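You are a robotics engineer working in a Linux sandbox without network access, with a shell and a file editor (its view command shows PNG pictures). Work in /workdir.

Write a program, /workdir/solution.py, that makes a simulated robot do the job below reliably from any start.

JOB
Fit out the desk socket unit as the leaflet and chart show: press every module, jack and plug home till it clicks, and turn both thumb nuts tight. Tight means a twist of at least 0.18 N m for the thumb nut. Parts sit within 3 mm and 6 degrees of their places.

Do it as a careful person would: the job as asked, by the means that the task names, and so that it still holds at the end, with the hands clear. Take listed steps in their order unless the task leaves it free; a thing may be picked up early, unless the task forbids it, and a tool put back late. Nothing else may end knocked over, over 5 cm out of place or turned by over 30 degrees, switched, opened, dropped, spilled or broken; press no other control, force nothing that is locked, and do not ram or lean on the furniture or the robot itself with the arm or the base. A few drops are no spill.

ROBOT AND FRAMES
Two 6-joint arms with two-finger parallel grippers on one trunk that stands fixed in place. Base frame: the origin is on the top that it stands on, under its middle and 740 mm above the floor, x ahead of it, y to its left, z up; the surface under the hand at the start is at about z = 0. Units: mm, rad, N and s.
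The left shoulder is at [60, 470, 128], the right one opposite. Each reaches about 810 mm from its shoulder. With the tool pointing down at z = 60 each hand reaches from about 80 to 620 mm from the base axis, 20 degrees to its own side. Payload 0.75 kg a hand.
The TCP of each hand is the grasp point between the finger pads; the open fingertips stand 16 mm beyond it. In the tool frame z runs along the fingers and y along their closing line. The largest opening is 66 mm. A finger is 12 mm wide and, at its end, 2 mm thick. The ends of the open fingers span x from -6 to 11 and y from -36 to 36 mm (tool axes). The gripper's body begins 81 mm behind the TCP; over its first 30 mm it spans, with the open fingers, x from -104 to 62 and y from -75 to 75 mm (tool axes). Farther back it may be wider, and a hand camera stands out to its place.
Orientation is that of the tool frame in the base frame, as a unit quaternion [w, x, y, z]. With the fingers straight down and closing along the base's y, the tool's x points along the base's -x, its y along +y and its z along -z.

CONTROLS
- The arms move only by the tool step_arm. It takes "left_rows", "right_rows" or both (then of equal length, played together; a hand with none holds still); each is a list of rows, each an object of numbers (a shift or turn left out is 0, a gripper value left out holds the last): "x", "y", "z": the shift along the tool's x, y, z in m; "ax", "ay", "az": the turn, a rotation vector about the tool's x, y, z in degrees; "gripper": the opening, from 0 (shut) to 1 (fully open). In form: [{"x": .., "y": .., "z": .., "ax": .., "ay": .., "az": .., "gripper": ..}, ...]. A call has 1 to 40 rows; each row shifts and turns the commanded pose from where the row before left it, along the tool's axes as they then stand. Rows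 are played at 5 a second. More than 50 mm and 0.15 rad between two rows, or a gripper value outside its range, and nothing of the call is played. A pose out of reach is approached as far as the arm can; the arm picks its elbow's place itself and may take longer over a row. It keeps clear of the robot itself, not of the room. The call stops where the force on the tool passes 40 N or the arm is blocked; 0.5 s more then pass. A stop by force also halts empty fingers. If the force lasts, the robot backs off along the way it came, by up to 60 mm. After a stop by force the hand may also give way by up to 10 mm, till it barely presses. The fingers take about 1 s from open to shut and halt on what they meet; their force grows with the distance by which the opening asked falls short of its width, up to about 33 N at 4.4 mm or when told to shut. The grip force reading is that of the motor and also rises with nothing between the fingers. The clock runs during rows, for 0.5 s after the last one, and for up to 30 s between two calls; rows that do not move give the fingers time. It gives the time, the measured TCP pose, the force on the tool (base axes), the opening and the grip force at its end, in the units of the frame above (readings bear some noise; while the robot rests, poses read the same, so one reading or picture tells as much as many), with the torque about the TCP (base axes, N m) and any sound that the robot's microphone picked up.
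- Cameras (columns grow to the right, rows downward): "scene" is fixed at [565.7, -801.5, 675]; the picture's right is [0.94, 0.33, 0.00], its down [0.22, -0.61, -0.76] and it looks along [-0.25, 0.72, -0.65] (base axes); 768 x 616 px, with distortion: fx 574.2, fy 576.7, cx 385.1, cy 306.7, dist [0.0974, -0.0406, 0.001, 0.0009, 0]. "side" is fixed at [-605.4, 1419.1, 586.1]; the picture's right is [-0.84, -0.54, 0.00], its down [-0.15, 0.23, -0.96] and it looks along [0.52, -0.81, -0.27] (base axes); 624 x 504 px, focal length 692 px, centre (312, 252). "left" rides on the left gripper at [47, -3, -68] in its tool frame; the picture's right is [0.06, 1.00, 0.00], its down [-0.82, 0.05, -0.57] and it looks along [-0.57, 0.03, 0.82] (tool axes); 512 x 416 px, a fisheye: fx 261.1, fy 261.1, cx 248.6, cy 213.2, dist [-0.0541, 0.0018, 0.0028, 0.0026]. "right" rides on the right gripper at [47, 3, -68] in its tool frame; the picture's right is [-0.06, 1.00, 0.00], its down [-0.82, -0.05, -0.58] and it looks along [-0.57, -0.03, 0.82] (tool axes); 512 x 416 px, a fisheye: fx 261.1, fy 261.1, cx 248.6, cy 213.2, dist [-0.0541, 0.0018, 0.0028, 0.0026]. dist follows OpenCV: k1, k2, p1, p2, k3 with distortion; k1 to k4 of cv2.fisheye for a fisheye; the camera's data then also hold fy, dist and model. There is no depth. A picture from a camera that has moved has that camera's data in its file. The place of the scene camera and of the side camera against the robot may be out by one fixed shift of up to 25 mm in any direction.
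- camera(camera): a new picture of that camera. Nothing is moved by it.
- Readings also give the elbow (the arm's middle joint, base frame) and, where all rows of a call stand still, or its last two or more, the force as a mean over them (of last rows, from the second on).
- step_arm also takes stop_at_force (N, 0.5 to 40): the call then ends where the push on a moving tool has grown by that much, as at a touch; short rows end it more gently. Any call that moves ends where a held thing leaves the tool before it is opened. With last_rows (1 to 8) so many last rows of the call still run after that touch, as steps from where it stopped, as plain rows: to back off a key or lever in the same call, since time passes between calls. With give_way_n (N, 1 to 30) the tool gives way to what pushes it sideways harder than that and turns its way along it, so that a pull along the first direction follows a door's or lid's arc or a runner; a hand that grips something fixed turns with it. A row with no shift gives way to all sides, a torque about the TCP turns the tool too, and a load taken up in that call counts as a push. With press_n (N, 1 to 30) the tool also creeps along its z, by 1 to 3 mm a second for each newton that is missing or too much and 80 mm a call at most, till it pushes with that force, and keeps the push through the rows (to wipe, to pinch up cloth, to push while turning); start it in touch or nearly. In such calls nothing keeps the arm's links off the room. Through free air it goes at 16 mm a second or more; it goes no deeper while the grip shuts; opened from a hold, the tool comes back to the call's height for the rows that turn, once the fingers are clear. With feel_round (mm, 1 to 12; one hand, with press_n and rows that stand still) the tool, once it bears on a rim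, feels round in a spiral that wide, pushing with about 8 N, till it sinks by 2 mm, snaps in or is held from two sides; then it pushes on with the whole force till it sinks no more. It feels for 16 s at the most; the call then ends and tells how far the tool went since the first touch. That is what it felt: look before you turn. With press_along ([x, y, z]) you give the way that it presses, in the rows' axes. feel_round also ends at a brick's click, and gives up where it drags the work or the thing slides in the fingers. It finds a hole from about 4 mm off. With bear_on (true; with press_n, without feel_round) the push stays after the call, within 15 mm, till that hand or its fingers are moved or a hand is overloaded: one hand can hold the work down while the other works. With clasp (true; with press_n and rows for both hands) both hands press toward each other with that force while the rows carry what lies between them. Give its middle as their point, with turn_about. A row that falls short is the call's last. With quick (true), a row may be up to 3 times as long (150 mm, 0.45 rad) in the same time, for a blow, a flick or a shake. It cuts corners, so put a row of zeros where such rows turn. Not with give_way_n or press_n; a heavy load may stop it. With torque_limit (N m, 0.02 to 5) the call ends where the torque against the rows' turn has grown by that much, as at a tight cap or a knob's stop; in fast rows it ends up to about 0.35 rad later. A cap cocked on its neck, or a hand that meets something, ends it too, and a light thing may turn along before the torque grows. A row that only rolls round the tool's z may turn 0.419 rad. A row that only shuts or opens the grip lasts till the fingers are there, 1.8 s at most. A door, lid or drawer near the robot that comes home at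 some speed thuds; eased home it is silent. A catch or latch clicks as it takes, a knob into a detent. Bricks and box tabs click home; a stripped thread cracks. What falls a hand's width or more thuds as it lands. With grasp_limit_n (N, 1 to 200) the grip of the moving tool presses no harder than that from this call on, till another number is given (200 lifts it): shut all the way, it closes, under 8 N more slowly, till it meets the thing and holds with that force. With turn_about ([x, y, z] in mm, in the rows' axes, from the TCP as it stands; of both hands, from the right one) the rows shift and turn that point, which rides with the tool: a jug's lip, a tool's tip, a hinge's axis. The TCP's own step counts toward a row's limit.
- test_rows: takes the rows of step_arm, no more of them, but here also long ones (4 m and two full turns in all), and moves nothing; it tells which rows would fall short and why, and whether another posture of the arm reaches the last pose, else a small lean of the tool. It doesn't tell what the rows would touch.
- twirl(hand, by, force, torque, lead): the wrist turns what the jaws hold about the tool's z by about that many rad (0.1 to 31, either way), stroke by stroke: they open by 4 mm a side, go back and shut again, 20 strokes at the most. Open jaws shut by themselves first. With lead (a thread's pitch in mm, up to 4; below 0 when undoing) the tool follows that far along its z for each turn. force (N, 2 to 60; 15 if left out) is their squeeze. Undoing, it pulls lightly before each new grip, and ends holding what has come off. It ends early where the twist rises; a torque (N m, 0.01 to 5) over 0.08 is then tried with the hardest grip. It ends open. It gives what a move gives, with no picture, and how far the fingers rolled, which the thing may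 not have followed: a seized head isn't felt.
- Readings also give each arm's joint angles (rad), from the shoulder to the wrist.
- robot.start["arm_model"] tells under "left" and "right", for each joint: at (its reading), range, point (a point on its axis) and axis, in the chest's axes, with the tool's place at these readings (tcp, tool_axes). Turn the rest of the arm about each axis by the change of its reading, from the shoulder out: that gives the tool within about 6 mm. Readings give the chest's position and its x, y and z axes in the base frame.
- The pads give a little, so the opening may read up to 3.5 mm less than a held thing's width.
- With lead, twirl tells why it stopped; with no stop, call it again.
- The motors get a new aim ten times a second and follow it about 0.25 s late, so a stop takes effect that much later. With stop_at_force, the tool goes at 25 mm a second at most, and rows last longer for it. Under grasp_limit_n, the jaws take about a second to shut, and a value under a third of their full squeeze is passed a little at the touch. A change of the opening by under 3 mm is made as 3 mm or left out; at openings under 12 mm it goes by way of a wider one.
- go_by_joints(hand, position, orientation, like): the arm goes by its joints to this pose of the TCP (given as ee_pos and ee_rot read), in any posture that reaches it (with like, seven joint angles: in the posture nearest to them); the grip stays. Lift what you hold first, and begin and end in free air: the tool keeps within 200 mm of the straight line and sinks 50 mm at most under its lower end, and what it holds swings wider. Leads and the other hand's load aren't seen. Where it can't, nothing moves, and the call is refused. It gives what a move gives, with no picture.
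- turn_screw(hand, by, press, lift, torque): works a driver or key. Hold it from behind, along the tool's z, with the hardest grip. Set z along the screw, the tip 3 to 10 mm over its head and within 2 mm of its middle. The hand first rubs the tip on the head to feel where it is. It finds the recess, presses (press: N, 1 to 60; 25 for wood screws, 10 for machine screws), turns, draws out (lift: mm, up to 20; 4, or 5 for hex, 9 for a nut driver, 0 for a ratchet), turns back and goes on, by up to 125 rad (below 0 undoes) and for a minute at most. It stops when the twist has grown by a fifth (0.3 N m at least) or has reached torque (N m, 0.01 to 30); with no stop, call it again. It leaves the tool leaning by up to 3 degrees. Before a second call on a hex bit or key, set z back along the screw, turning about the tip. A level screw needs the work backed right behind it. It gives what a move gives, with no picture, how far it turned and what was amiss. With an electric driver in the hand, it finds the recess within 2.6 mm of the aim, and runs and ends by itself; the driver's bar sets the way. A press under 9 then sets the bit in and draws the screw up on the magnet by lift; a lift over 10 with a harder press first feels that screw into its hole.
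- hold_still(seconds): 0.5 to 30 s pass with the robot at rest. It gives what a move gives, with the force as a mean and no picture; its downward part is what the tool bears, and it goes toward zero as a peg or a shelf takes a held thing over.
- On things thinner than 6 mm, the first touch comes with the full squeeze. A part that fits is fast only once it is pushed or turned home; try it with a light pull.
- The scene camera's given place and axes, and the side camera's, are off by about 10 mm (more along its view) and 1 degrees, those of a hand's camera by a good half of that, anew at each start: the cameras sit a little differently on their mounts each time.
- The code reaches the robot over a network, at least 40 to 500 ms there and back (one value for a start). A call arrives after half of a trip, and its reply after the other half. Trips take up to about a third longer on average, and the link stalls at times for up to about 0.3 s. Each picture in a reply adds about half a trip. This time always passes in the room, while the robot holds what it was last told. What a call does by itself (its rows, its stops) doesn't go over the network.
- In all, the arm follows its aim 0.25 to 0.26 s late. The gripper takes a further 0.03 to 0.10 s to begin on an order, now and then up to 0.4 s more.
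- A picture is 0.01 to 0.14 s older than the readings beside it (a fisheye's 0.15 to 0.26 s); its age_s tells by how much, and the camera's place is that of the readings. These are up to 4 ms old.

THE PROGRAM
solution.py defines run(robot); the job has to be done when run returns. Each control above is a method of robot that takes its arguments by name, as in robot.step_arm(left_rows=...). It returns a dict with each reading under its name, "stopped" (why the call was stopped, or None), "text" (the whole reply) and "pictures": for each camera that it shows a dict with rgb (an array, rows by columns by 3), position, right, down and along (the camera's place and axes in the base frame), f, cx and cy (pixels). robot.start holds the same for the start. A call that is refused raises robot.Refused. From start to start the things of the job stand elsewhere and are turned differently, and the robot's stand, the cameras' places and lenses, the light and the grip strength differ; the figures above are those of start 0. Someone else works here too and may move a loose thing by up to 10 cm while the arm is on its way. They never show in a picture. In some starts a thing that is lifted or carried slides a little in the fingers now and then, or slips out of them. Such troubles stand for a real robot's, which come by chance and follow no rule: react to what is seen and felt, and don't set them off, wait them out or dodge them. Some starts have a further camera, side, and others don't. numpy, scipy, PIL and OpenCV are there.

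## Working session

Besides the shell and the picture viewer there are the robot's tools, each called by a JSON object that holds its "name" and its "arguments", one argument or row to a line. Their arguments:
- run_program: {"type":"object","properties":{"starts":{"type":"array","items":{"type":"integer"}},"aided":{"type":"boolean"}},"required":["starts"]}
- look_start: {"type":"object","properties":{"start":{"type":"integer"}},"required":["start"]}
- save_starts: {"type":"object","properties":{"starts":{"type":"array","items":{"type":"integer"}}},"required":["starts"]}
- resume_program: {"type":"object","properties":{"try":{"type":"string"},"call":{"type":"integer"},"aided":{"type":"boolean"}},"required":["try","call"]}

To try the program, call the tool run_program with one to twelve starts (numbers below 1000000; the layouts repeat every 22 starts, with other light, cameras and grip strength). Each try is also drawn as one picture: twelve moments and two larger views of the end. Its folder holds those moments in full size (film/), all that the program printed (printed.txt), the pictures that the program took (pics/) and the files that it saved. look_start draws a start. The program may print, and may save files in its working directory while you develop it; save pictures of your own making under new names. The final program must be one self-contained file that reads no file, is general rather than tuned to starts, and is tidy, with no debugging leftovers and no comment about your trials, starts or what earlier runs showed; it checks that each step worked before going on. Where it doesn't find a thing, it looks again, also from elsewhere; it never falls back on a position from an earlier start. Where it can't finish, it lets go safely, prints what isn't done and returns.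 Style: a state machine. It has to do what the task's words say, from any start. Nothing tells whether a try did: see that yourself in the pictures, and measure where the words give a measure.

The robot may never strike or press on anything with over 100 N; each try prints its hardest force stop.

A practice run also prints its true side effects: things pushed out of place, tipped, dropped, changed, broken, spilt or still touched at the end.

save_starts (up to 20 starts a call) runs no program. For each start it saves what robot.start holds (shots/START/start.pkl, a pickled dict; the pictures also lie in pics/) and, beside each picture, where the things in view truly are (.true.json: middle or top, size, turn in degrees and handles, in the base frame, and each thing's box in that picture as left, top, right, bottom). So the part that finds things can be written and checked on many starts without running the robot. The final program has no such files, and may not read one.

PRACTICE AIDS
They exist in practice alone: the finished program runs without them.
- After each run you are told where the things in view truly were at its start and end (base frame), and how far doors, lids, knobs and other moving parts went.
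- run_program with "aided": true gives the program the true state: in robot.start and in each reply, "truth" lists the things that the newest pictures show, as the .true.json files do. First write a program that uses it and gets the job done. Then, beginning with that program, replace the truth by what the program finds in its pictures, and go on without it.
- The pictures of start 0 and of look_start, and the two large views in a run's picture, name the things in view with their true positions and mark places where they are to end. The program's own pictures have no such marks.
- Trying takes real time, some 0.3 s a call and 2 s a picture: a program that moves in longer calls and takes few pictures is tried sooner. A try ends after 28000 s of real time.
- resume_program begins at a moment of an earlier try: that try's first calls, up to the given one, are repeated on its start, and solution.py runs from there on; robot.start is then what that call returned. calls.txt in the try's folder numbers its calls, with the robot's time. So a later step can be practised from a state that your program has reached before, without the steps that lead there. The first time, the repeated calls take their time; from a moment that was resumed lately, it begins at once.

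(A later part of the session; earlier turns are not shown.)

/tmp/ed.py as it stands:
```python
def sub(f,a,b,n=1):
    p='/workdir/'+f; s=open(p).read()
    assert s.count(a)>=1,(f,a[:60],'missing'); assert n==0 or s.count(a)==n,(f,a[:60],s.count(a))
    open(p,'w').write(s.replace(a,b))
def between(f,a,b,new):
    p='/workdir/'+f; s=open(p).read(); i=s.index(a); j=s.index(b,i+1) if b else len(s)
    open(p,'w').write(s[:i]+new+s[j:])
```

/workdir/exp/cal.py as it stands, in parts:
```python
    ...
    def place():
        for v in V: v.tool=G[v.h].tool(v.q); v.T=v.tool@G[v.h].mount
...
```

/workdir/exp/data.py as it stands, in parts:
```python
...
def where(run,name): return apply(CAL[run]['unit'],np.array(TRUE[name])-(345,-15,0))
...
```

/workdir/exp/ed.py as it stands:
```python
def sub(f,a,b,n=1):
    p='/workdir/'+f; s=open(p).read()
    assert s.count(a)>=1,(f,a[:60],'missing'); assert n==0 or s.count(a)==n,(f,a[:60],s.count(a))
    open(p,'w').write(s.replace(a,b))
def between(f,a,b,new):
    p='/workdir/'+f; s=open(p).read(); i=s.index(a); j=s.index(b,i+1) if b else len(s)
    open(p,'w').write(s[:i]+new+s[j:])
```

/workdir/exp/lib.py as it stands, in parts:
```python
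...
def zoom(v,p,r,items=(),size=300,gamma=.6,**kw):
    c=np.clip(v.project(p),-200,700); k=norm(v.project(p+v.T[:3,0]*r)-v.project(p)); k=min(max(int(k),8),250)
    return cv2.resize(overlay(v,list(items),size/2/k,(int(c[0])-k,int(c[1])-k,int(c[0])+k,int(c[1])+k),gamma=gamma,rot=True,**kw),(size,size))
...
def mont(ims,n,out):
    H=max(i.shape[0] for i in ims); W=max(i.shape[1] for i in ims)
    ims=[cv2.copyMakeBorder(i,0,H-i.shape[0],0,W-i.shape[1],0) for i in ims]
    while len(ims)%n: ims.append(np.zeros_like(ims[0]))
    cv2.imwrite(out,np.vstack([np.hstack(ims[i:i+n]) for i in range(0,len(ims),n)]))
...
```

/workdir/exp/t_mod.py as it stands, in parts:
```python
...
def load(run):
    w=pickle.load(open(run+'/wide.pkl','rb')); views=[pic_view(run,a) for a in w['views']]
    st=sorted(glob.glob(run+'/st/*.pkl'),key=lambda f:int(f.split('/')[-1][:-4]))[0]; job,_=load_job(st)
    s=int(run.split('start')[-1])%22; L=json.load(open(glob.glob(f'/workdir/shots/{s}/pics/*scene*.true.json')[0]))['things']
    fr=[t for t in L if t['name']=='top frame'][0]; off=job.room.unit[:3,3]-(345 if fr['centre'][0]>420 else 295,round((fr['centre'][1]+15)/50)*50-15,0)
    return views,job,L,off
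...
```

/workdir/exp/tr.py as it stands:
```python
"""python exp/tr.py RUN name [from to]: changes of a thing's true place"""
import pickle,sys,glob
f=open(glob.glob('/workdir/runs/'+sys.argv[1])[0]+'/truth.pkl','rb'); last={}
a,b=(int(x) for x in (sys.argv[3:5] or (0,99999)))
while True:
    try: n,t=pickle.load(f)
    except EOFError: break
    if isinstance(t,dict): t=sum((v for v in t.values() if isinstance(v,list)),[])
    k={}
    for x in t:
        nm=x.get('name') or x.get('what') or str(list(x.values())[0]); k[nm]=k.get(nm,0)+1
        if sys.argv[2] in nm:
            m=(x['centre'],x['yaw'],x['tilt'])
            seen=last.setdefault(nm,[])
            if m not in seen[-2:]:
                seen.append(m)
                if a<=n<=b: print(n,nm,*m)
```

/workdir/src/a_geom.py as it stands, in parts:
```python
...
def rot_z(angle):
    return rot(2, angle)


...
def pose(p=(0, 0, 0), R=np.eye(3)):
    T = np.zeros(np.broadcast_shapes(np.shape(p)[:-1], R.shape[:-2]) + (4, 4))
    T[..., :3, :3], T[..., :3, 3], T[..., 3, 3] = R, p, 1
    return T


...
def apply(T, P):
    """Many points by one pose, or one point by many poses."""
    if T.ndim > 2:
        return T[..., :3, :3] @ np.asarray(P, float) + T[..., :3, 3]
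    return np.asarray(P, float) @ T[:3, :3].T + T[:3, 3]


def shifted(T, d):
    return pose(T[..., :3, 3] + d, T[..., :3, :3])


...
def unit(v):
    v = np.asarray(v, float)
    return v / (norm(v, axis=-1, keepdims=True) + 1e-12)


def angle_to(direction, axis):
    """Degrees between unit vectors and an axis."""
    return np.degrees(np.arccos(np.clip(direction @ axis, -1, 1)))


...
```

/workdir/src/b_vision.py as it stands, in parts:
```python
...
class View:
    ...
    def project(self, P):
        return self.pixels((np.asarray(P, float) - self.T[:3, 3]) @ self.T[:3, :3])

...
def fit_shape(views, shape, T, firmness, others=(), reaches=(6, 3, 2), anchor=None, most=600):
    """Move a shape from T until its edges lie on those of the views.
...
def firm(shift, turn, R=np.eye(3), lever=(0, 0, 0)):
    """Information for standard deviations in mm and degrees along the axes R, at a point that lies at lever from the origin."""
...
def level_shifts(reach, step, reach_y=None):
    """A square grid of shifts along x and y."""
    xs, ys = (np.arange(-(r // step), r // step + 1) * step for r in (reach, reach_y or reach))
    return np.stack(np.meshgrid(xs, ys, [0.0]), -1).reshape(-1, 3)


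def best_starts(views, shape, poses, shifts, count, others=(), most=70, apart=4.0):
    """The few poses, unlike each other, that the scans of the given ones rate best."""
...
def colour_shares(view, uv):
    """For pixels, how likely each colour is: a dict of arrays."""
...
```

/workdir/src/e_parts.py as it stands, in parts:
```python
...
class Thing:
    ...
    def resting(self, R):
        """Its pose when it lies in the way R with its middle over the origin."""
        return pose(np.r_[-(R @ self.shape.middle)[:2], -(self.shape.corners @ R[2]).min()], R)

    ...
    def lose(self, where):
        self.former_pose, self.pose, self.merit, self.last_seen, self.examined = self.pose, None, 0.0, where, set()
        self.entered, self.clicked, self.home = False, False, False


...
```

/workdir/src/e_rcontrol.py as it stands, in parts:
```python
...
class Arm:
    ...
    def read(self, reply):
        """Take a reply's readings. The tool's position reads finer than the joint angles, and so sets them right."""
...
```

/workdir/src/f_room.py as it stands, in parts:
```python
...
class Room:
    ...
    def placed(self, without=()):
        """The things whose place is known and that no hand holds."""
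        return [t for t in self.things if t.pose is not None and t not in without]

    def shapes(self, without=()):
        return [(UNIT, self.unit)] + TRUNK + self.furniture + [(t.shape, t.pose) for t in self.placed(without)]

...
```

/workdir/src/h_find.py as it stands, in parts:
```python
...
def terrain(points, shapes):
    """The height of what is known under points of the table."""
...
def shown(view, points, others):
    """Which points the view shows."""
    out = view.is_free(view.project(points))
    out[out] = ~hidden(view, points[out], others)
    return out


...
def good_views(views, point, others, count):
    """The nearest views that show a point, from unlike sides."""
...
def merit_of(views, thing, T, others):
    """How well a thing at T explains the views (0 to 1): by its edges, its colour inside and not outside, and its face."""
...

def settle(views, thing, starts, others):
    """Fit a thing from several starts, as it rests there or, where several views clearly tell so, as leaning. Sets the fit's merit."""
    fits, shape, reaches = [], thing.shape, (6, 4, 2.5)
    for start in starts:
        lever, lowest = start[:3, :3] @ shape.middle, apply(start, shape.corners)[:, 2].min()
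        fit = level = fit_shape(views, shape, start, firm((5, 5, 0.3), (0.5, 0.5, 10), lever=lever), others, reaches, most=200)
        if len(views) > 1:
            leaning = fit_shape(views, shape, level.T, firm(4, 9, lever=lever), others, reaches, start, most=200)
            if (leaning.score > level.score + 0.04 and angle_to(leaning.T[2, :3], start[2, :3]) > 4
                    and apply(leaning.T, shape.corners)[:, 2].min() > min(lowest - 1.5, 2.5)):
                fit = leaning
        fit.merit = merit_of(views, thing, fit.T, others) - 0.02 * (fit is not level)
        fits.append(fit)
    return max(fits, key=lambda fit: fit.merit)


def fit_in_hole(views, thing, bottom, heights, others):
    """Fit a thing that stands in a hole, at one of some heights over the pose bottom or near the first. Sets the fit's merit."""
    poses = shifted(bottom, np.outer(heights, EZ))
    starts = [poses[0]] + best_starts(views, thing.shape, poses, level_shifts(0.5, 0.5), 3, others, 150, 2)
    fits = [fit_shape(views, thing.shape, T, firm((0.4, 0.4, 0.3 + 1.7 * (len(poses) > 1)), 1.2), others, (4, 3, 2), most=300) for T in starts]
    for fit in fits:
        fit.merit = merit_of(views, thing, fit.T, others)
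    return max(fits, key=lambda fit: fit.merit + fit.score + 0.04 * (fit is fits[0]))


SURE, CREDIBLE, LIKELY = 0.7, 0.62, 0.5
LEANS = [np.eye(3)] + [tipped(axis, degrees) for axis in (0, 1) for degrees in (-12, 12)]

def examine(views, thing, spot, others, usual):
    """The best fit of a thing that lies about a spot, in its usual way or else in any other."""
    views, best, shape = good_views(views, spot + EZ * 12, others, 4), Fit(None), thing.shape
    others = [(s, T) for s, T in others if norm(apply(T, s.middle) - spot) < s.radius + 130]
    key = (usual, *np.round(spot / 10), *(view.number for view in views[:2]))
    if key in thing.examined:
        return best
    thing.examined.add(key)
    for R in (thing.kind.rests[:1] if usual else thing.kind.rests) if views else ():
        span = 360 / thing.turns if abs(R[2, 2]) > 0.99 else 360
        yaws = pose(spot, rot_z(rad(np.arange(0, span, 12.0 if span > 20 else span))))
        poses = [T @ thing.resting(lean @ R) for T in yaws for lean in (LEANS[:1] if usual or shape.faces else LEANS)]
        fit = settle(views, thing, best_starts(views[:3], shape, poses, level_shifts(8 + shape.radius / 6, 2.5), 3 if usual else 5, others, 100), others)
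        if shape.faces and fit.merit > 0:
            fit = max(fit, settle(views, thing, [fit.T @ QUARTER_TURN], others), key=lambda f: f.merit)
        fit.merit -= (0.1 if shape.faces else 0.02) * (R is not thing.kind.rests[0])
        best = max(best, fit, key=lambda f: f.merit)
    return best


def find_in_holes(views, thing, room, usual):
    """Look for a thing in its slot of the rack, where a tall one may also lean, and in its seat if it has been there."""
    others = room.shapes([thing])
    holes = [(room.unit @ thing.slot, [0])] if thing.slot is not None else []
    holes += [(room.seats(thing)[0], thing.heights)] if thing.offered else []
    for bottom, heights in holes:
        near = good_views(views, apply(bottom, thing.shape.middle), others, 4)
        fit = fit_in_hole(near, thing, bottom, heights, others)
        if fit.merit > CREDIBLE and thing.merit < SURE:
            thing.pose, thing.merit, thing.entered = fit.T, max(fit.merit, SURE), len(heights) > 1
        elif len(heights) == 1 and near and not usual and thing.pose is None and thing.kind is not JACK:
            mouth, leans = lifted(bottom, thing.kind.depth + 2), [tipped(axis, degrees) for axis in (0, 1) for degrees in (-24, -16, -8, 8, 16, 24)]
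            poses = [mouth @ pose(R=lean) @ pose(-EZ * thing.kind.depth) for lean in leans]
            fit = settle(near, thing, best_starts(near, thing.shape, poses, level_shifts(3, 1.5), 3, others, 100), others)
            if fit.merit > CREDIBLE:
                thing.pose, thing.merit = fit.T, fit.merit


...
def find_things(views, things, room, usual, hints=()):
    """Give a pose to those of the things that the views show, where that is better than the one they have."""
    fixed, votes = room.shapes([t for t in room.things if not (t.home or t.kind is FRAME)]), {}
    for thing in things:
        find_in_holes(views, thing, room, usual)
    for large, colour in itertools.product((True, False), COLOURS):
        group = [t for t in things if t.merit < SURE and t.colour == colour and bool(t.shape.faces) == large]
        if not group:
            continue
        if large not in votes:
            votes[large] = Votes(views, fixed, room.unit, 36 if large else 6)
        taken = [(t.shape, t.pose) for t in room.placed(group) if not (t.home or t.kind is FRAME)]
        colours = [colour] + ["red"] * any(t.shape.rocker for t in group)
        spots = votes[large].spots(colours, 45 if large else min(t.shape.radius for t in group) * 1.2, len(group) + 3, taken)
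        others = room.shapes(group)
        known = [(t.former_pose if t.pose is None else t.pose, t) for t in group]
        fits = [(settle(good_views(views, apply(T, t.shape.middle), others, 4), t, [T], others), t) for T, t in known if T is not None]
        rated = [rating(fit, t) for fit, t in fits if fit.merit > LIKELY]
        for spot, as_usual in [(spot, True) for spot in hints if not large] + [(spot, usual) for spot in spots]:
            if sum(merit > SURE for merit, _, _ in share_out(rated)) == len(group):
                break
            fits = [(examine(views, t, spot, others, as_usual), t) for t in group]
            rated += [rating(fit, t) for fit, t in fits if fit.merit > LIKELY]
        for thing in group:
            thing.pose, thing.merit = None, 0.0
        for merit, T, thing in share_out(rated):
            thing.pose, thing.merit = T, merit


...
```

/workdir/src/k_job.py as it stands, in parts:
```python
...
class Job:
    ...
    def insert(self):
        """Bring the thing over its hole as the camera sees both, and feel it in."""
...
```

```bash
cd /workdir && n=$(grep -n "TAKE_FRAME" runs/035_start54/log.txt | head -1 | cut -d: -f2 | cut -d' ' -f1); W=150 ./lg 035_start54 $n $((n+95)) "off [lr]|place" | head -75
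```

```text
703   CHOOSE yellow jack
703   TAKE_FRAME top frame
705   frame 0.66 162.5 [-0.5 -0.2 0.0 -0.1 0.1 -0.2]
708   frame 0.65 162.5 [-0.0 -0.1 0.1 0.0 0.2 -0.0]
711   reached [-0.4 0.4 1.4] [-1.1 1.7 -0.2]
713   frame 0.64 -162.5 [-0.2 0.4 0.3 0.2 -0.0 0.1]
716   frame 0.64 -162.5 [0.4 -0.2 -0.1 -0.1 0.0 -0.1]
718   reached [0.8 0.9 -1.7] [-1.7 -1.9 0.3]
719   reached [-0.4 -0.2 -0.4] [1.9 2.0 -0.1]
720   SET_FRAME top frame
722   TEXT the held thing left the tool
724   TROUBLE a thing left the fingers
724   RECOVER top frame
731   CHOOSE top frame
731   SEEK top frame
741   CHOOSE top frame
741   TAKE_FRAME top frame
743   frame 0.87 162.5 [4.5 5.9 0.3 -0.1 -0.0 -0.3]
746   TEXT the force on the tool passed its limit at 42 N (the readings are from after the stop)
747   TROUBLE a move was cut short: the force on the tool passed its limit at 42 N (the readings are from after the stop); the commanded pose is now t
747   RECOVER top frame
749   CHOOSE top frame
749   TAKE_FRAME top frame
751   frame 0.86 162.5 [4.7 5.0 0.0 -0.0 -0.0 -0.3]
754   TEXT the force on the tool passed its limit at 45 N (the readings are from after the stop)
755   TROUBLE a move was cut short: the force on the tool passed its limit at 45 N (the readings are from after the stop); the commanded pose is now t
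755   RECOVER top frame
757   CHOOSE top frame
757   TAKE_FRAME top frame
759   frame 0.86 162.5 [4.7 5.0 0.2 -0.1 -0.0 -0.3]
762   TEXT the force on the tool passed its limit at 43 N (the readings are from after the stop)
763   TROUBLE a move was cut short: the force on the tool passed its limit at 43 N (the readings are from after the stop); the commanded pose is now t
763   RECOVER top frame
765   CHOOSE top frame
765   TAKE_FRAME top frame
767   frame 0.83 162.5 [4.6 -3.1 0.3 -0.1 -0.0 -0.3]
770   TEXT the force on the tool passed its limit at 43 N (the readings are from after the stop)
771   TROUBLE a move was cut short: the force on the tool passed its limit at 43 N (the readings are from after the stop); the commanded pose is now t
771   RECOVER top frame
773   CHOOSE top frame
773   TAKE_FRAME top frame
775   frame 0.34 172.5 [0.1 0.1 0.0 -0.0 -0.0 -0.4]
775   TROUBLE the frame is no longer there
775   RECOVER top frame
778   CHOOSE top frame
778   SEEK top frame
788   CHOOSE top frame
788   TAKE_FRAME top frame
790   frame 0.86 182.5 [2.5 -5.1 0.2 -0.1 0.0 -0.2]
793   TEXT the force on the tool passed its limit at 40 N (the readings are from after the stop)
794   TROUBLE a move was cut short: the force on the tool passed its limit at 40 N (the readings are from after the stop); the commanded pose is now t
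794   RECOVER top frame
796   CHOOSE top frame
796   TAKE_FRAME top frame
798   frame 0.83 162.5 [2.8 -0.9 0.1 -0.0 -0.0 -0.2]
```

```bash
cd /workdir && W=200 ./lg 035_start54 719 745 "place" | head -40; python exp/tr.py 035_start54 "top frame" | head; cat exp/sh.py | head -20; python exp/sh.py 035_start54 741-775 r=110 size=300 cols=3
```

```text
719   reached [-0.4 -0.2 -0.4] [1.9 2.0 -0.1]
720   SET_FRAME top frame
722   TEXT the held thing left the tool
724   TROUBLE a thing left the fingers
724   RECOVER top frame
731   CHOOSE top frame
731   SEEK top frame
741   CHOOSE top frame
741   TAKE_FRAME top frame
743   frame 0.87 162.5 [4.5 5.9 0.3 -0.1 -0.0 -0.3]
1 top frame [395.0, -65.0, 17.0] -90.0 0
720 top frame [396.0, -65.0, 17.0] -90.0 0
721 top frame [396.0, -65.0, 76.0] -90.0 1
722 top frame [296.0, -65.0, 68.0] -90.0 4
725 top frame [296.0, -65.0, 68.0] -90.0 5
726 top frame [297.0, -64.0, 61.0] -90.0 2
728 top frame [295.0, -65.0, 43.0] -90.0 0
745 top frame [296.0, -65.0, 43.0] -90.0 0
753 top frame [296.0, -66.0, 43.0] -90.0 0
793 top frame [295.0, -66.0, 43.0] -90.0 0
"""python exp/sh.py RUN n1 n2 .. [r=60] [size=250] [cols=4] : zoomed fits (n or a-b ranges); tag=xx filters"""
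import sys; sys.path.insert(0,'/workdir/exp')
from lib import *
run=glob.glob('/workdir/runs/%s'%sys.argv[1])[0]; o=dict(r=45,size=250,cols=4,tag='',ov=1,out='/workdir/v/a.png'); ns=[]
for a in sys.argv[2:]:
    if '=' in a: k,v=a.split('='); o[k]=type(o[k])(v)
    elif '-' in a: ns+=range(int(a.split('-')[0]),int(a.split('-')[1])+1)
    else: ns.append(int(a))
th={t.name:t for t in make_things()}; ims=[]
for s in read_shows(run):
    if s['n'] in ns and o['tag'] in s['tag']:
        v=pic_view(run,s['view'],s['n']-int(os.environ.get('SKIP',0))); sh=th[s['name']].shape
        ims.append(label(zoom(v,apply(s['T'],sh.middle if s['at'] is None else s['at']),o['r'],[(sh,s['T'])]*o['ov'],o['size']),'%d %s %s'%(s['n'],s['tag'],s['name'])))
mont(ims,o['cols'],o['out'])
```

View /workdir/v/a.png

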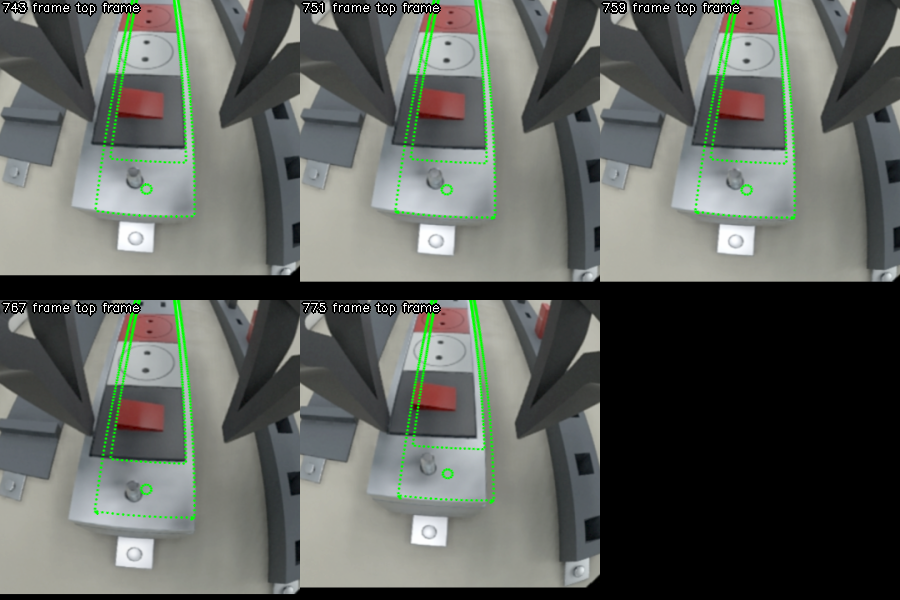

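```bash
cd /workdir && cat > exp/tl.py <<'E'
"""timeline of a run: one line per thing episode"""
import sys,re
L=open('/workdir/runs/%s/log.txt'%sys.argv[1]).read().split('\n'); cur=None; out=[]
ab=dict(SURVEY='Sv',CHOOSE='',SEEK='SEEK',DRAG='DRAG',APPROACH='a',TAKE='t',CHECK_HOLD='CH',DECIDE='',HAND_OVER='ho',SET_DOWN='dn',INSERT='in',INSPECT='i',PRESS='P',GAUGE='G',TIGHTEN='T',TAKE_FRAME='TF',SET_FRAME='SF',RECOVER='',FINISH='F')
for l in L:
    w=l.split(' ',3)
    if len(w)<4: continue
    m=re.match(r'([A-Z_]+) (.*)',w[3])
    if not m or m[1]=='REFUSED': continue
    if m[1]=='TROUBLE': out[-1][3].append('!'+{'a thing':'slip','it does':'miss','it is n':'gone','the fin':'grip','no clea':'noway','a move ':'cut'}.get(m[2][:7],m[2][:12]))
    elif m[1]!='CHOOSE':
        if m[2]!=cur: out.append([w[0],w[1],m[2],[]]); cur=m[2]
        if ab.get(m[1],m[1]): out[-1][3].append(ab.get(m[1],m[1]))
lim=int(sys.argv[2]) if len(sys.argv)>2 else 0
for a,b in zip(out,out[1:]+[[0,L[-2].split(' ')[1]]]):
    d=int(b[1])-int(a[1])
    if d>=lim: print(a[0],'%ds'%d,a[2],' '.join(a[3]))
E
python exp/tl.py 035_start44 110; echo; python exp/tl.py 035_start51 110
```

```text
2 122s None Sv
64 155s charging module a t in !miss CH in i P i
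121 278s white socket a t in !miss CH in !miss CH in !miss CH dn a t in i
342 140s switch a t in CH dn a t in !slip SEEK a t in i
470 129s orange jack a t ho CH ho in i G i
535 146s memory stick a t CH in i G i a t in
757 2687s left thumb nut a t dn a t in !slip SEEK a t in CH in CH in CH in i T T T T T T T T T T T T T

2 395s None Sv
210 123s blank module a t dn a t in i
263 121s charging module a t in CH in i
379 120s green jack a t ho in i G i
476 145s memory stick a t in i G i a t in
579 142s memory stick a t in i G i a t in
741 173s purple jack a t dn a t ho CH in i P i
852 181s left thumb nut a t in i T
929 164s right thumb nut a t in i T
1005 1612s safety plug a t !grip SEEK a t !grip SEEK a t !grip SEEK a t !grip SEEK a t !grip SEEK !noway a t !gone SEEK SEEK a !gone SEEK a t !grip SEEK
1516 174s safety plug a t !grip SEEK
```

```bash
cd /workdir && W=130 ./lg 035_start44 790 935 "off [lr]|place|host|pick|lying|reached|CHOOSE|DECIDE|next" | head -70; python exp/sh.py 035_start44 815-930 r=30 size=170 cols=6
```

```text
791   seek 1 ((left thumb nut, 0.00, None))
793   seek 2 ((left thumb nut, 0.76, [285.0 56.0 8.0]))
793   APPROACH left thumb nut
795   TAKE left thumb nut
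800   shut 24.3 24.7 [-0.8 0.4 0.0]
802   load 0.69 0.37 [0.4 -0.0 -0.3] [0.0 -0.7 -0.0] 24.3 best 0.75 0.52 [-4.6 -0.2 3.8] [0.0 -13.6 0.0]
802   INSERT left thumb nut
806   load 0.73 0.47 [0.3 -0.2 0.2] [0.1 -0.6 -0.0] 24.3 best 0.81 0.64 [-5.9 -0.0 5.5] [-0.0 -15.9 0.0]
807   CHECK_HOLD left thumb nut
810   load 0.60 0.18 [-1.2 -0.1 0.7] [-0.1 1.0 -0.0] 24.3 best 0.74 0.55 [-4.9 -0.1 1.3] [0.0 -12.6 0.0]
811   load 0.58 0.28 [0.0 -0.1 0.1] [-0.1 -0.2 -0.0] 24.3 best 0.77 0.58 [0.8 -0.0 3.0] [0.1 1.0 0.0]
812   INSERT left thumb nut
816   load 0.60 0.25 [0.1 -0.2 0.1] [-0.0 -0.1 0.0] 24.3 best 0.75 0.50 [1.1 -0.1 5.9] [0.0 20.1 0.0]
817   CHECK_HOLD left thumb nut
820   load 0.77 0.64 [0.5 -0.2 0.3] [0.0 0.6 0.0] 24.3
821   load 0.55 0.24 [0.0 -0.2 0.2] [-0.0 -0.1 0.0] 24.3 best 0.75 0.55 [0.7 -0.0 3.2] [0.1 0.7 0.0]
822   INSERT left thumb nut
826   load 0.60 0.22 [0.1 -0.2 0.1] [-0.0 -0.4 0.0] 24.3 best 0.75 0.49 [1.2 -0.1 5.7] [0.1 20.2 0.0]
828   over [-0.4 0.1 1.6] [-0.7 0.7 0.0]
829   TEXT [3.2, 1.2, -1.2]
830   felt [5.9 -2.3 5.1] [0.0 -1.1 -0.8]
831   load 0.74 0.49 [1.4 -0.1 0.3] [0.1 -0.3 0.0] 24.3 best 0.82 0.62 [2.2 0.1 -1.5] [-0.0 -2.6 -0.0]
831   in? [7.3 -2.2 5.3 -0.6 -1.5 -0.2] hand 0.74 hole 0.53 3.6
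834   load 0.48 0.15 [-0.3 -0.0 -0.0] [0.0 0.2 0.0] 24.3 best 0.77 0.62 [2.1 0.0 -1.3] [-0.0 -2.7 0.0]
835   CHECK_HOLD left thumb nut
838   load 0.62 0.27 [0.5 0.0 0.2] [0.0 -1.2 0.0] 24.3 best 0.78 0.62 [0.4 -0.1 -0.3] [-0.1 -8.9 -0.0]
839   load 0.75 0.49 [-0.4 -0.0 0.6] [-0.0 0.2 -0.0] 24.3 best 0.79 0.66 [-2.4 -0.1 1.3] [0.0 -6.3 0.0]
840   INSERT left thumb nut
844   load 0.71 0.44 [0.9 0.1 0.1] [0.0 0.0 0.0] 24.3 best 0.81 0.62 [2.1 -0.0 1.8] [0.1 6.9 0.0]
847   over [0.1 0.3 1.9] [-0.7 0.7 0.0]
848   TEXT [-1.9, 2.6, -14.0] | sank
849   felt [-0.2 -0.3 -5.3] [-1.3 2.0 -0.9]
850   load 0.85 0.71 [0.8 0.0 0.5] [-0.0 0.2 -0.0] 24.3
850   in? [-0.2 0.0 -5.7 -0.9 -0.5 -0.3] hand 0.85 hole 0.85 -6.3
852   INSPECT left thumb nut
853   seated 0.66 0.78 [-0.7 -0.0 -4.2 0.2 -1.3 -0.0]
854   TIGHTEN left thumb nut
856   seated 0.75 0.47 [0.4 0.4 -8.9 0.5 -0.7 0.0]
862   stroke 24.7 16.8 [-1.1 0.0 -0.6] 2.79 0.00
863   turned 24.7 17.1 [-0.2 -0.8 -0.3] -2.70 0.00 [0.0 -1.9 0.2]
866   stroke 25.1 15.1 [-1.0 0.4 -0.1] 2.79 0.01
867   turned 25.1 14.9 [-0.9 -0.2 0.2] -2.70 0.03 [-0.1 0.6 -0.1]
870   stroke 24.7 15.8 [-0.8 0.2 0.3] 2.79 0.01
871   turned 24.7 15.6 [-0.3 -0.9 0.7] -2.70 -0.02 [-1.3 0.1 0.6]
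875   stroke 25.1 16.1 [-1.0 0.2 1.0] 2.77 -0.02
876   turned 25.1 16.4 [-0.2 -0.6 1.1] -2.72 -0.02 [1.0 -1.3 0.3]
880   stroke 25.1 15.4 [-0.6 0.2 1.1] 2.78 0.04
881   turned 25.1 15.3 [-0.2 -0.3 1.2] -2.72 0.00 [-0.4 -1.1 1.1]
884   stroke 25.1 16.0 [-0.6 -0.2 1.4] 2.80 0.02
885   turned 25.1 16.1 [-0.3 -0.8 1.7] -2.70 -0.01 [-1.1 0.0 -0.7]
889   stroke 25.1 15.5 [-0.8 -0.3 -0.3] 2.78 0.02
890   turned 24.7 15.0 [-0.3 -0.3 -0.0] -2.70 0.05 [-0.3 -0.3 -0.5]
893   stroke 25.1 15.2 [-0.8 -0.2 -0.1] 2.79 0.06
894   turned 25.1 15.4 [-0.0 -0.8 0.2] -2.70 0.02 [-0.5 -0.9 -0.4]
897   stroke 24.7 16.8 [-0.5 -0.6 0.5] 2.80 0.02
898   turned 24.7 17.1 [-0.4 -0.8 0.5] -2.69 0.04 [-0.4 0.1 -0.1]
901   stroke 25.1 15.7 [-0.5 -0.2 0.6] 2.79 0.05
902   turned 25.1 16.0 [-0.3 -1.2 0.6] -2.69 0.01 [-0.2 0.1 0.9]
905   stroke 24.7 26.4 [-0.4 -0.8 0.7] 2.79 0.05
906   turned 24.7 26.2 [-1.4 0.1 0.6] 1.60 0.05 [-0.5 0.3 -0.2]
909   stroke 24.7 25.9 [-0.0 0.3 -0.2] 1.58 0.02
910   turned 24.7 25.3 [-0.1 0.3 0.1] 0.38 0.05 [-0.5 -1.6 -0.8]
912   stroke 24.7 25.5 [-0.0 0.2 0.1] 0.38 0.02
913   turned 24.7 26.2 [0.1 0.1 0.1] -0.81 -0.01 [-2.5 0.1 0.2]
917   stroke 24.7 25.4 [-0.0 -1.9 0.2] -0.80 0.00
918   turned 24.7 26.3 [-1.2 -1.7 -0.1] -1.99 0.04 [-3.7 3.2 1.5]
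923   stroke 24.7 25.8 [-1.1 0.1 0.9] 2.78 0.02
924   turned 24.7 26.0 [-0.8 1.0 1.1] 1.58 0.00 [0.8 -0.3 -0.5]
927   stroke 24.3 26.1 [0.6 0.8 0.4] 1.58 0.03
928   turned 24.3 25.7 [1.0 0.0 1.3] 0.39 0.05 [-0.6 -2.0 0.1]
```

View /workdir/v/a.png

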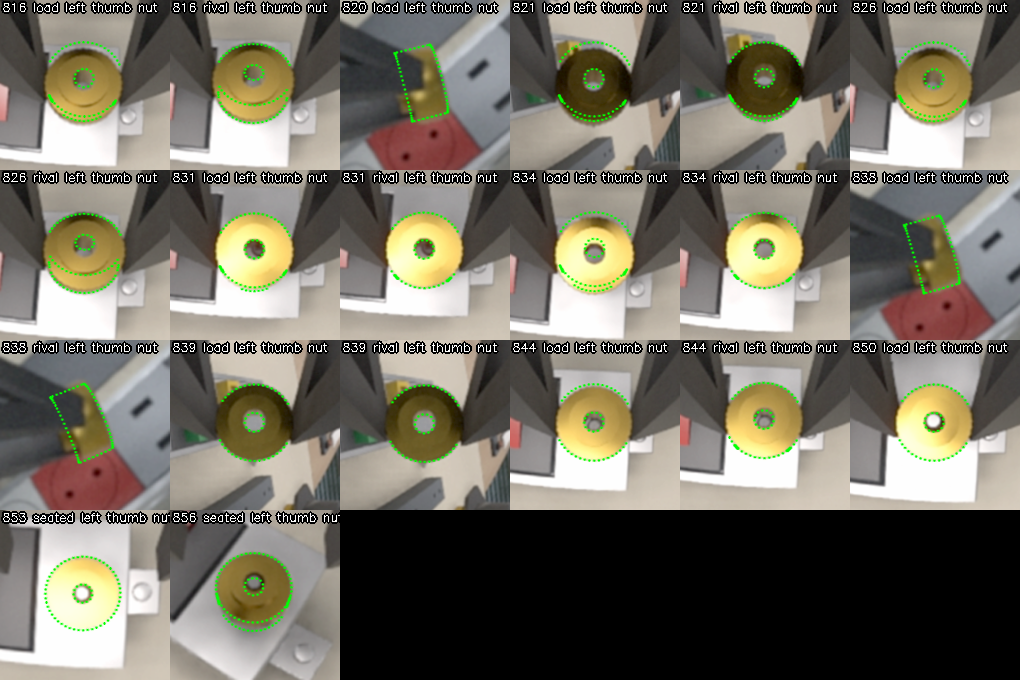

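```bash
cd /workdir && W=140 ./lg 035_start51 1005 1075 "off [lr]|place|host|CHOOSE|DECIDE|next|RECOVER|TAKE|APPROACH" | head -44; grep -h "safety plug" runs/035_start51/log.txt | head -3 | cut -c1-200; python exp/sh.py 035_start51 1005-1130 r=40 size=170 cols=6
```

```text
1005   seated 0.78 0.52 [-0.5 -0.7 -4.9 0.2 0.0 0.1]
1005   pick 6.9 left site 19.2 35.7 open 51.7 tilt 12 skew 0 [246.6 1.7 37.0]
1008   lying 0.56 0.27 [-4.7 -1.6 -0.0 0.1 0.1 -1.3]
1008   pick 6.7 left site 19.2 35.7 open 51.7 tilt 12 skew 0 [242.1 0.1 37.0]
1011   lying 0.52 0.20 [0.4 0.2 -0.0 0.0 -0.0 2.9]
1012   reached [0.4 -0.5 2.8] [-0.3 0.1 -1.6]
1013   reached [0.1 -0.6 1.4] [0.7 -2.8 -0.8]
1014   shut 9.2 35.7 [3.2 -1.5 -0.1]
1015   TROUBLE the fingers did not shut on it as they should
1017   SEEK safety plug
1017   seek 0 ((safety plug, 0.00, None))
1019   seek 1 ((safety plug, 0.00, None))
1021   seek 2 ((safety plug, 0.65, [345.0 -233.0 66.0]))
1026   seek 4 ((safety plug, 0.00, None))
1028   seek 5 ((safety plug, 0.61, [339.0 104.0 78.0]))
1033   seek 7 ((safety plug, 0.60, [254.0 11.0 41.0]))
1037   seek 9 ((safety plug, 0.58, [247.0 13.0 41.0]))
1039   seek 10 ((safety plug, 0.60, [247.0 13.0 41.0]))
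1042   seek 11 ((safety plug, 0.60, [247.0 13.0 41.0]))
1045   seek 12 ((safety plug, 0.60, [247.0 13.0 41.0]))
1048   seek 13 ((safety plug, 0.60, [247.0 13.0 41.0]))
1051   seek 14 ((safety plug, 0.60, [247.0 13.0 41.0]))
1053   seek 15 ((safety plug, 0.60, [247.0 13.0 41.0]))
1056   seek 16 ((safety plug, 0.60, [247.0 13.0 41.0]))
1059   seek 17 ((safety plug, 0.60, [247.0 13.0 40.0]))
1062   seek 18 ((safety plug, 0.60, [247.0 13.0 40.0]))
1065   seek 19 ((safety plug, 0.60, [247.0 13.0 40.0]))
1068   seek 20 ((safety plug, 0.60, [247.0 13.0 40.0]))
1071   seek 21 ((safety plug, 0.60, [247.0 13.0 40.0]))
1074   seek 22 ((safety plug, 0.60, [247.0 13.0 40.0]))
66 161 24 unit [344.5 -67.2 0.0] ((safety plug, 0.50))
66 161 32 seek 30 ((safety plug, 0.58, [247.0 -1.0 38.0]))
70 193 36 seek 32 ((safety plug, 0.56, [246.0 1.0 40.0]))
```

View /workdir/v/a.png

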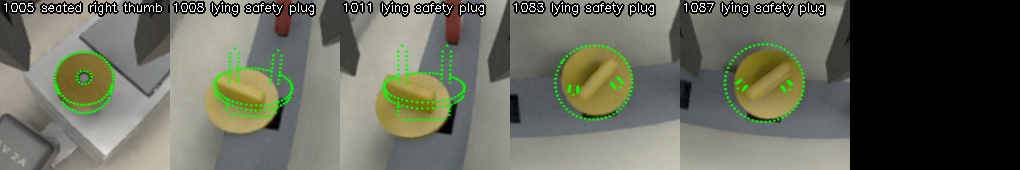

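```bash
cd /workdir && cat > /tmp/e4.py <<'E'
import sys; sys.path.insert(0,'exp')
from ed import *
f='src/h_find.py'
between(f,'def settle','def fit_in_hole','''def settle(views, thing, starts, others):
    """Fit a thing from several starts, as it rests there or, where several views clearly tell so, as leaning or propped up.

    Sets the fit's merit."""
    fits, shape, reaches = [], thing.shape, (6, 4, 2.5)
    for start in starts:
        lever, lowest = start[:3, :3] @ shape.middle, apply(start, shape.corners)[:, 2].min()
        fit = level = fit_shape(views, shape, start, firm((5, 5, 0.3), (0.5, 0.5, 10), lever=lever), others, reaches, most=200)
        if len(views) > 1:
            free = fit_shape(views, shape, level.T, firm(4, 9, lever=lever), others, reaches, start, most=200)
            if (free.score > level.score + 0.04 and (angle_to(free.T[2, :3], start[2, :3]) > 4 or lowest > 3)
                    and apply(free.T, shape.corners)[:, 2].min() > min(lowest - 1.5, 2.5)):
                fit = free
        fit.merit = merit_of(views, thing, fit.T, others) - 0.02 * (fit is not level)
        fits.append(fit)
    return max(fits, key=lambda fit: fit.merit)


''')
between(f,'def examine','def find_in_holes','''def colour_heart(views, thing, spot, others):
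    """The middle of the space near a spot that the views agree to have a thing's colour, or None."""
    points = (level_shifts(thing.shape.radius + 6, 3)[:, None] + np.outer(np.arange(0, spot[2] + 50, 3), EZ)).reshape(-1, 3) + spot * (1, 1, 0)
    seen = np.array([shown(view, points, others) for view in views])
    shares = np.array([colour_shares(view, view.project(points))[thing.colour] for view in views])
    inside = (np.where(seen, shares, 1).min(0) > 0.4) & (seen.sum(0) > 1)
    return points[inside].mean(0) if inside.sum() > 15 else None


def fit_rests(views, thing, rests, leans, place, shifts, others):
    """The best fit of a thing in some ways of lying, in any direction. place gives the pose to search from for each orientation."""
    best, shape = Fit(None), thing.shape
    for R in rests:
        span = 360 / thing.turns if abs(R[2, 2]) > 0.99 else 360
        poses = [place(yaw @ lean @ R) for yaw in rot_z(rad(np.arange(0, span, 12.0))) for lean in leans]
        fit = settle(views, thing, best_starts(views[:3], shape, poses, shifts, 3 if len(rests) == 1 else 5, others, 100), others)
        if shape.faces and fit.merit > 0:
            fit = max(fit, settle(views, thing, [fit.T @ QUARTER_TURN], others), key=lambda f: f.merit)
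        fit.merit -= (0.1 if shape.faces else 0.02) * (R is not thing.kind.rests[0])
        best = max(best, fit, key=lambda f: f.merit)
    return best


def examine(views, thing, spot, others, usual):
    """The best fit of a thing about a spot: lying in its usual way; else in any other, or propped up at any height."""
    views, shape, rests = good_views(views, spot + EZ * 12, others, 4), thing.shape, thing.kind.rests
    others = [(s, T) for s, T in others if norm(apply(T, s.middle) - spot) < s.radius + 130]
    key = (usual, *np.round(spot / 10), *(view.number for view in views[:2]))
    if key in thing.examined or not views:
        return Fit(None)
    thing.examined.add(key)
    best = fit_rests(views, thing, rests[:1] if usual else rests, LEANS[:1] if usual or shape.faces else LEANS,
                     lambda R: shifted(thing.resting(R), spot), level_shifts(8 + shape.radius / 6, 2.5), others)
    cluttered = np.ptp(terrain(level_shifts(shape.radius, 4) + spot, others)) > 0
    heart = None if usual or best.merit > SURE or not cluttered else colour_heart(views, thing, spot, others)
    if heart is not None:
        line = unit(sum(unit(view.T[:3, 3] - heart) for view in views[:3]))
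        shifts = (level_shifts(5, 2.5)[:, None] + np.outer(np.arange(-10, 11, 4), line)).reshape(-1, 3)
        propped = fit_rests(views, thing, rests, LEANS, lambda R: pose(heart - R @ shape.middle, R), shifts, others)
        propped.merit -= 0.02
        best = max(best, propped, key=lambda f: f.merit)
    return best


''')
sub(f,'''        taken = [(t.shape, t.pose) for t in room.placed(group) if not (t.home or t.kind is FRAME)]
''','''        taken = [(t.shape, t.pose) for t in room.placed(group) if t.kind is not FRAME and (not t.home or t.colour == colour not in NEUTRAL)]
''')
E
python /tmp/e4.py && cat > /tmp/t.py <<'E'
import sys; sys.path.insert(0,'/workdir/exp')
from t_mod import *
for run in ('runs/035_start51','runs/031_start7'):
    views,job,L,off=load(run); room=job.room
    t=[t for t in room.things if t.kind is PLUG][0]; t.lose(None); t.former_pose=None; t0=time.process_time()
    find_things(views,[t],room,False)
    print(t.merit,t.pose[:3,3],angle_to(t.pose[:3,2],EZ),time.process_time()-t0)
    G=good_views(views,t.middle,room.shapes([t]),4)
    if '51' in run: ims=[zoom(v,t.middle,45,[(t.shape,t.pose)],200) for v in G]
    else: ims+=[zoom(v,t.middle,45,[(t.shape,t.pose)],200) for v in G]
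mont(ims,4,'v/a.png')
E
python /tmp/t.py
```

```text
0.8211444861130323 [246.55   5.22   6.47] 2.073521446593065 7.025318199999999
0.8240653251151218 [246.88   5.43   6.8 ] 1.468969094818832 8.374450672000002
```

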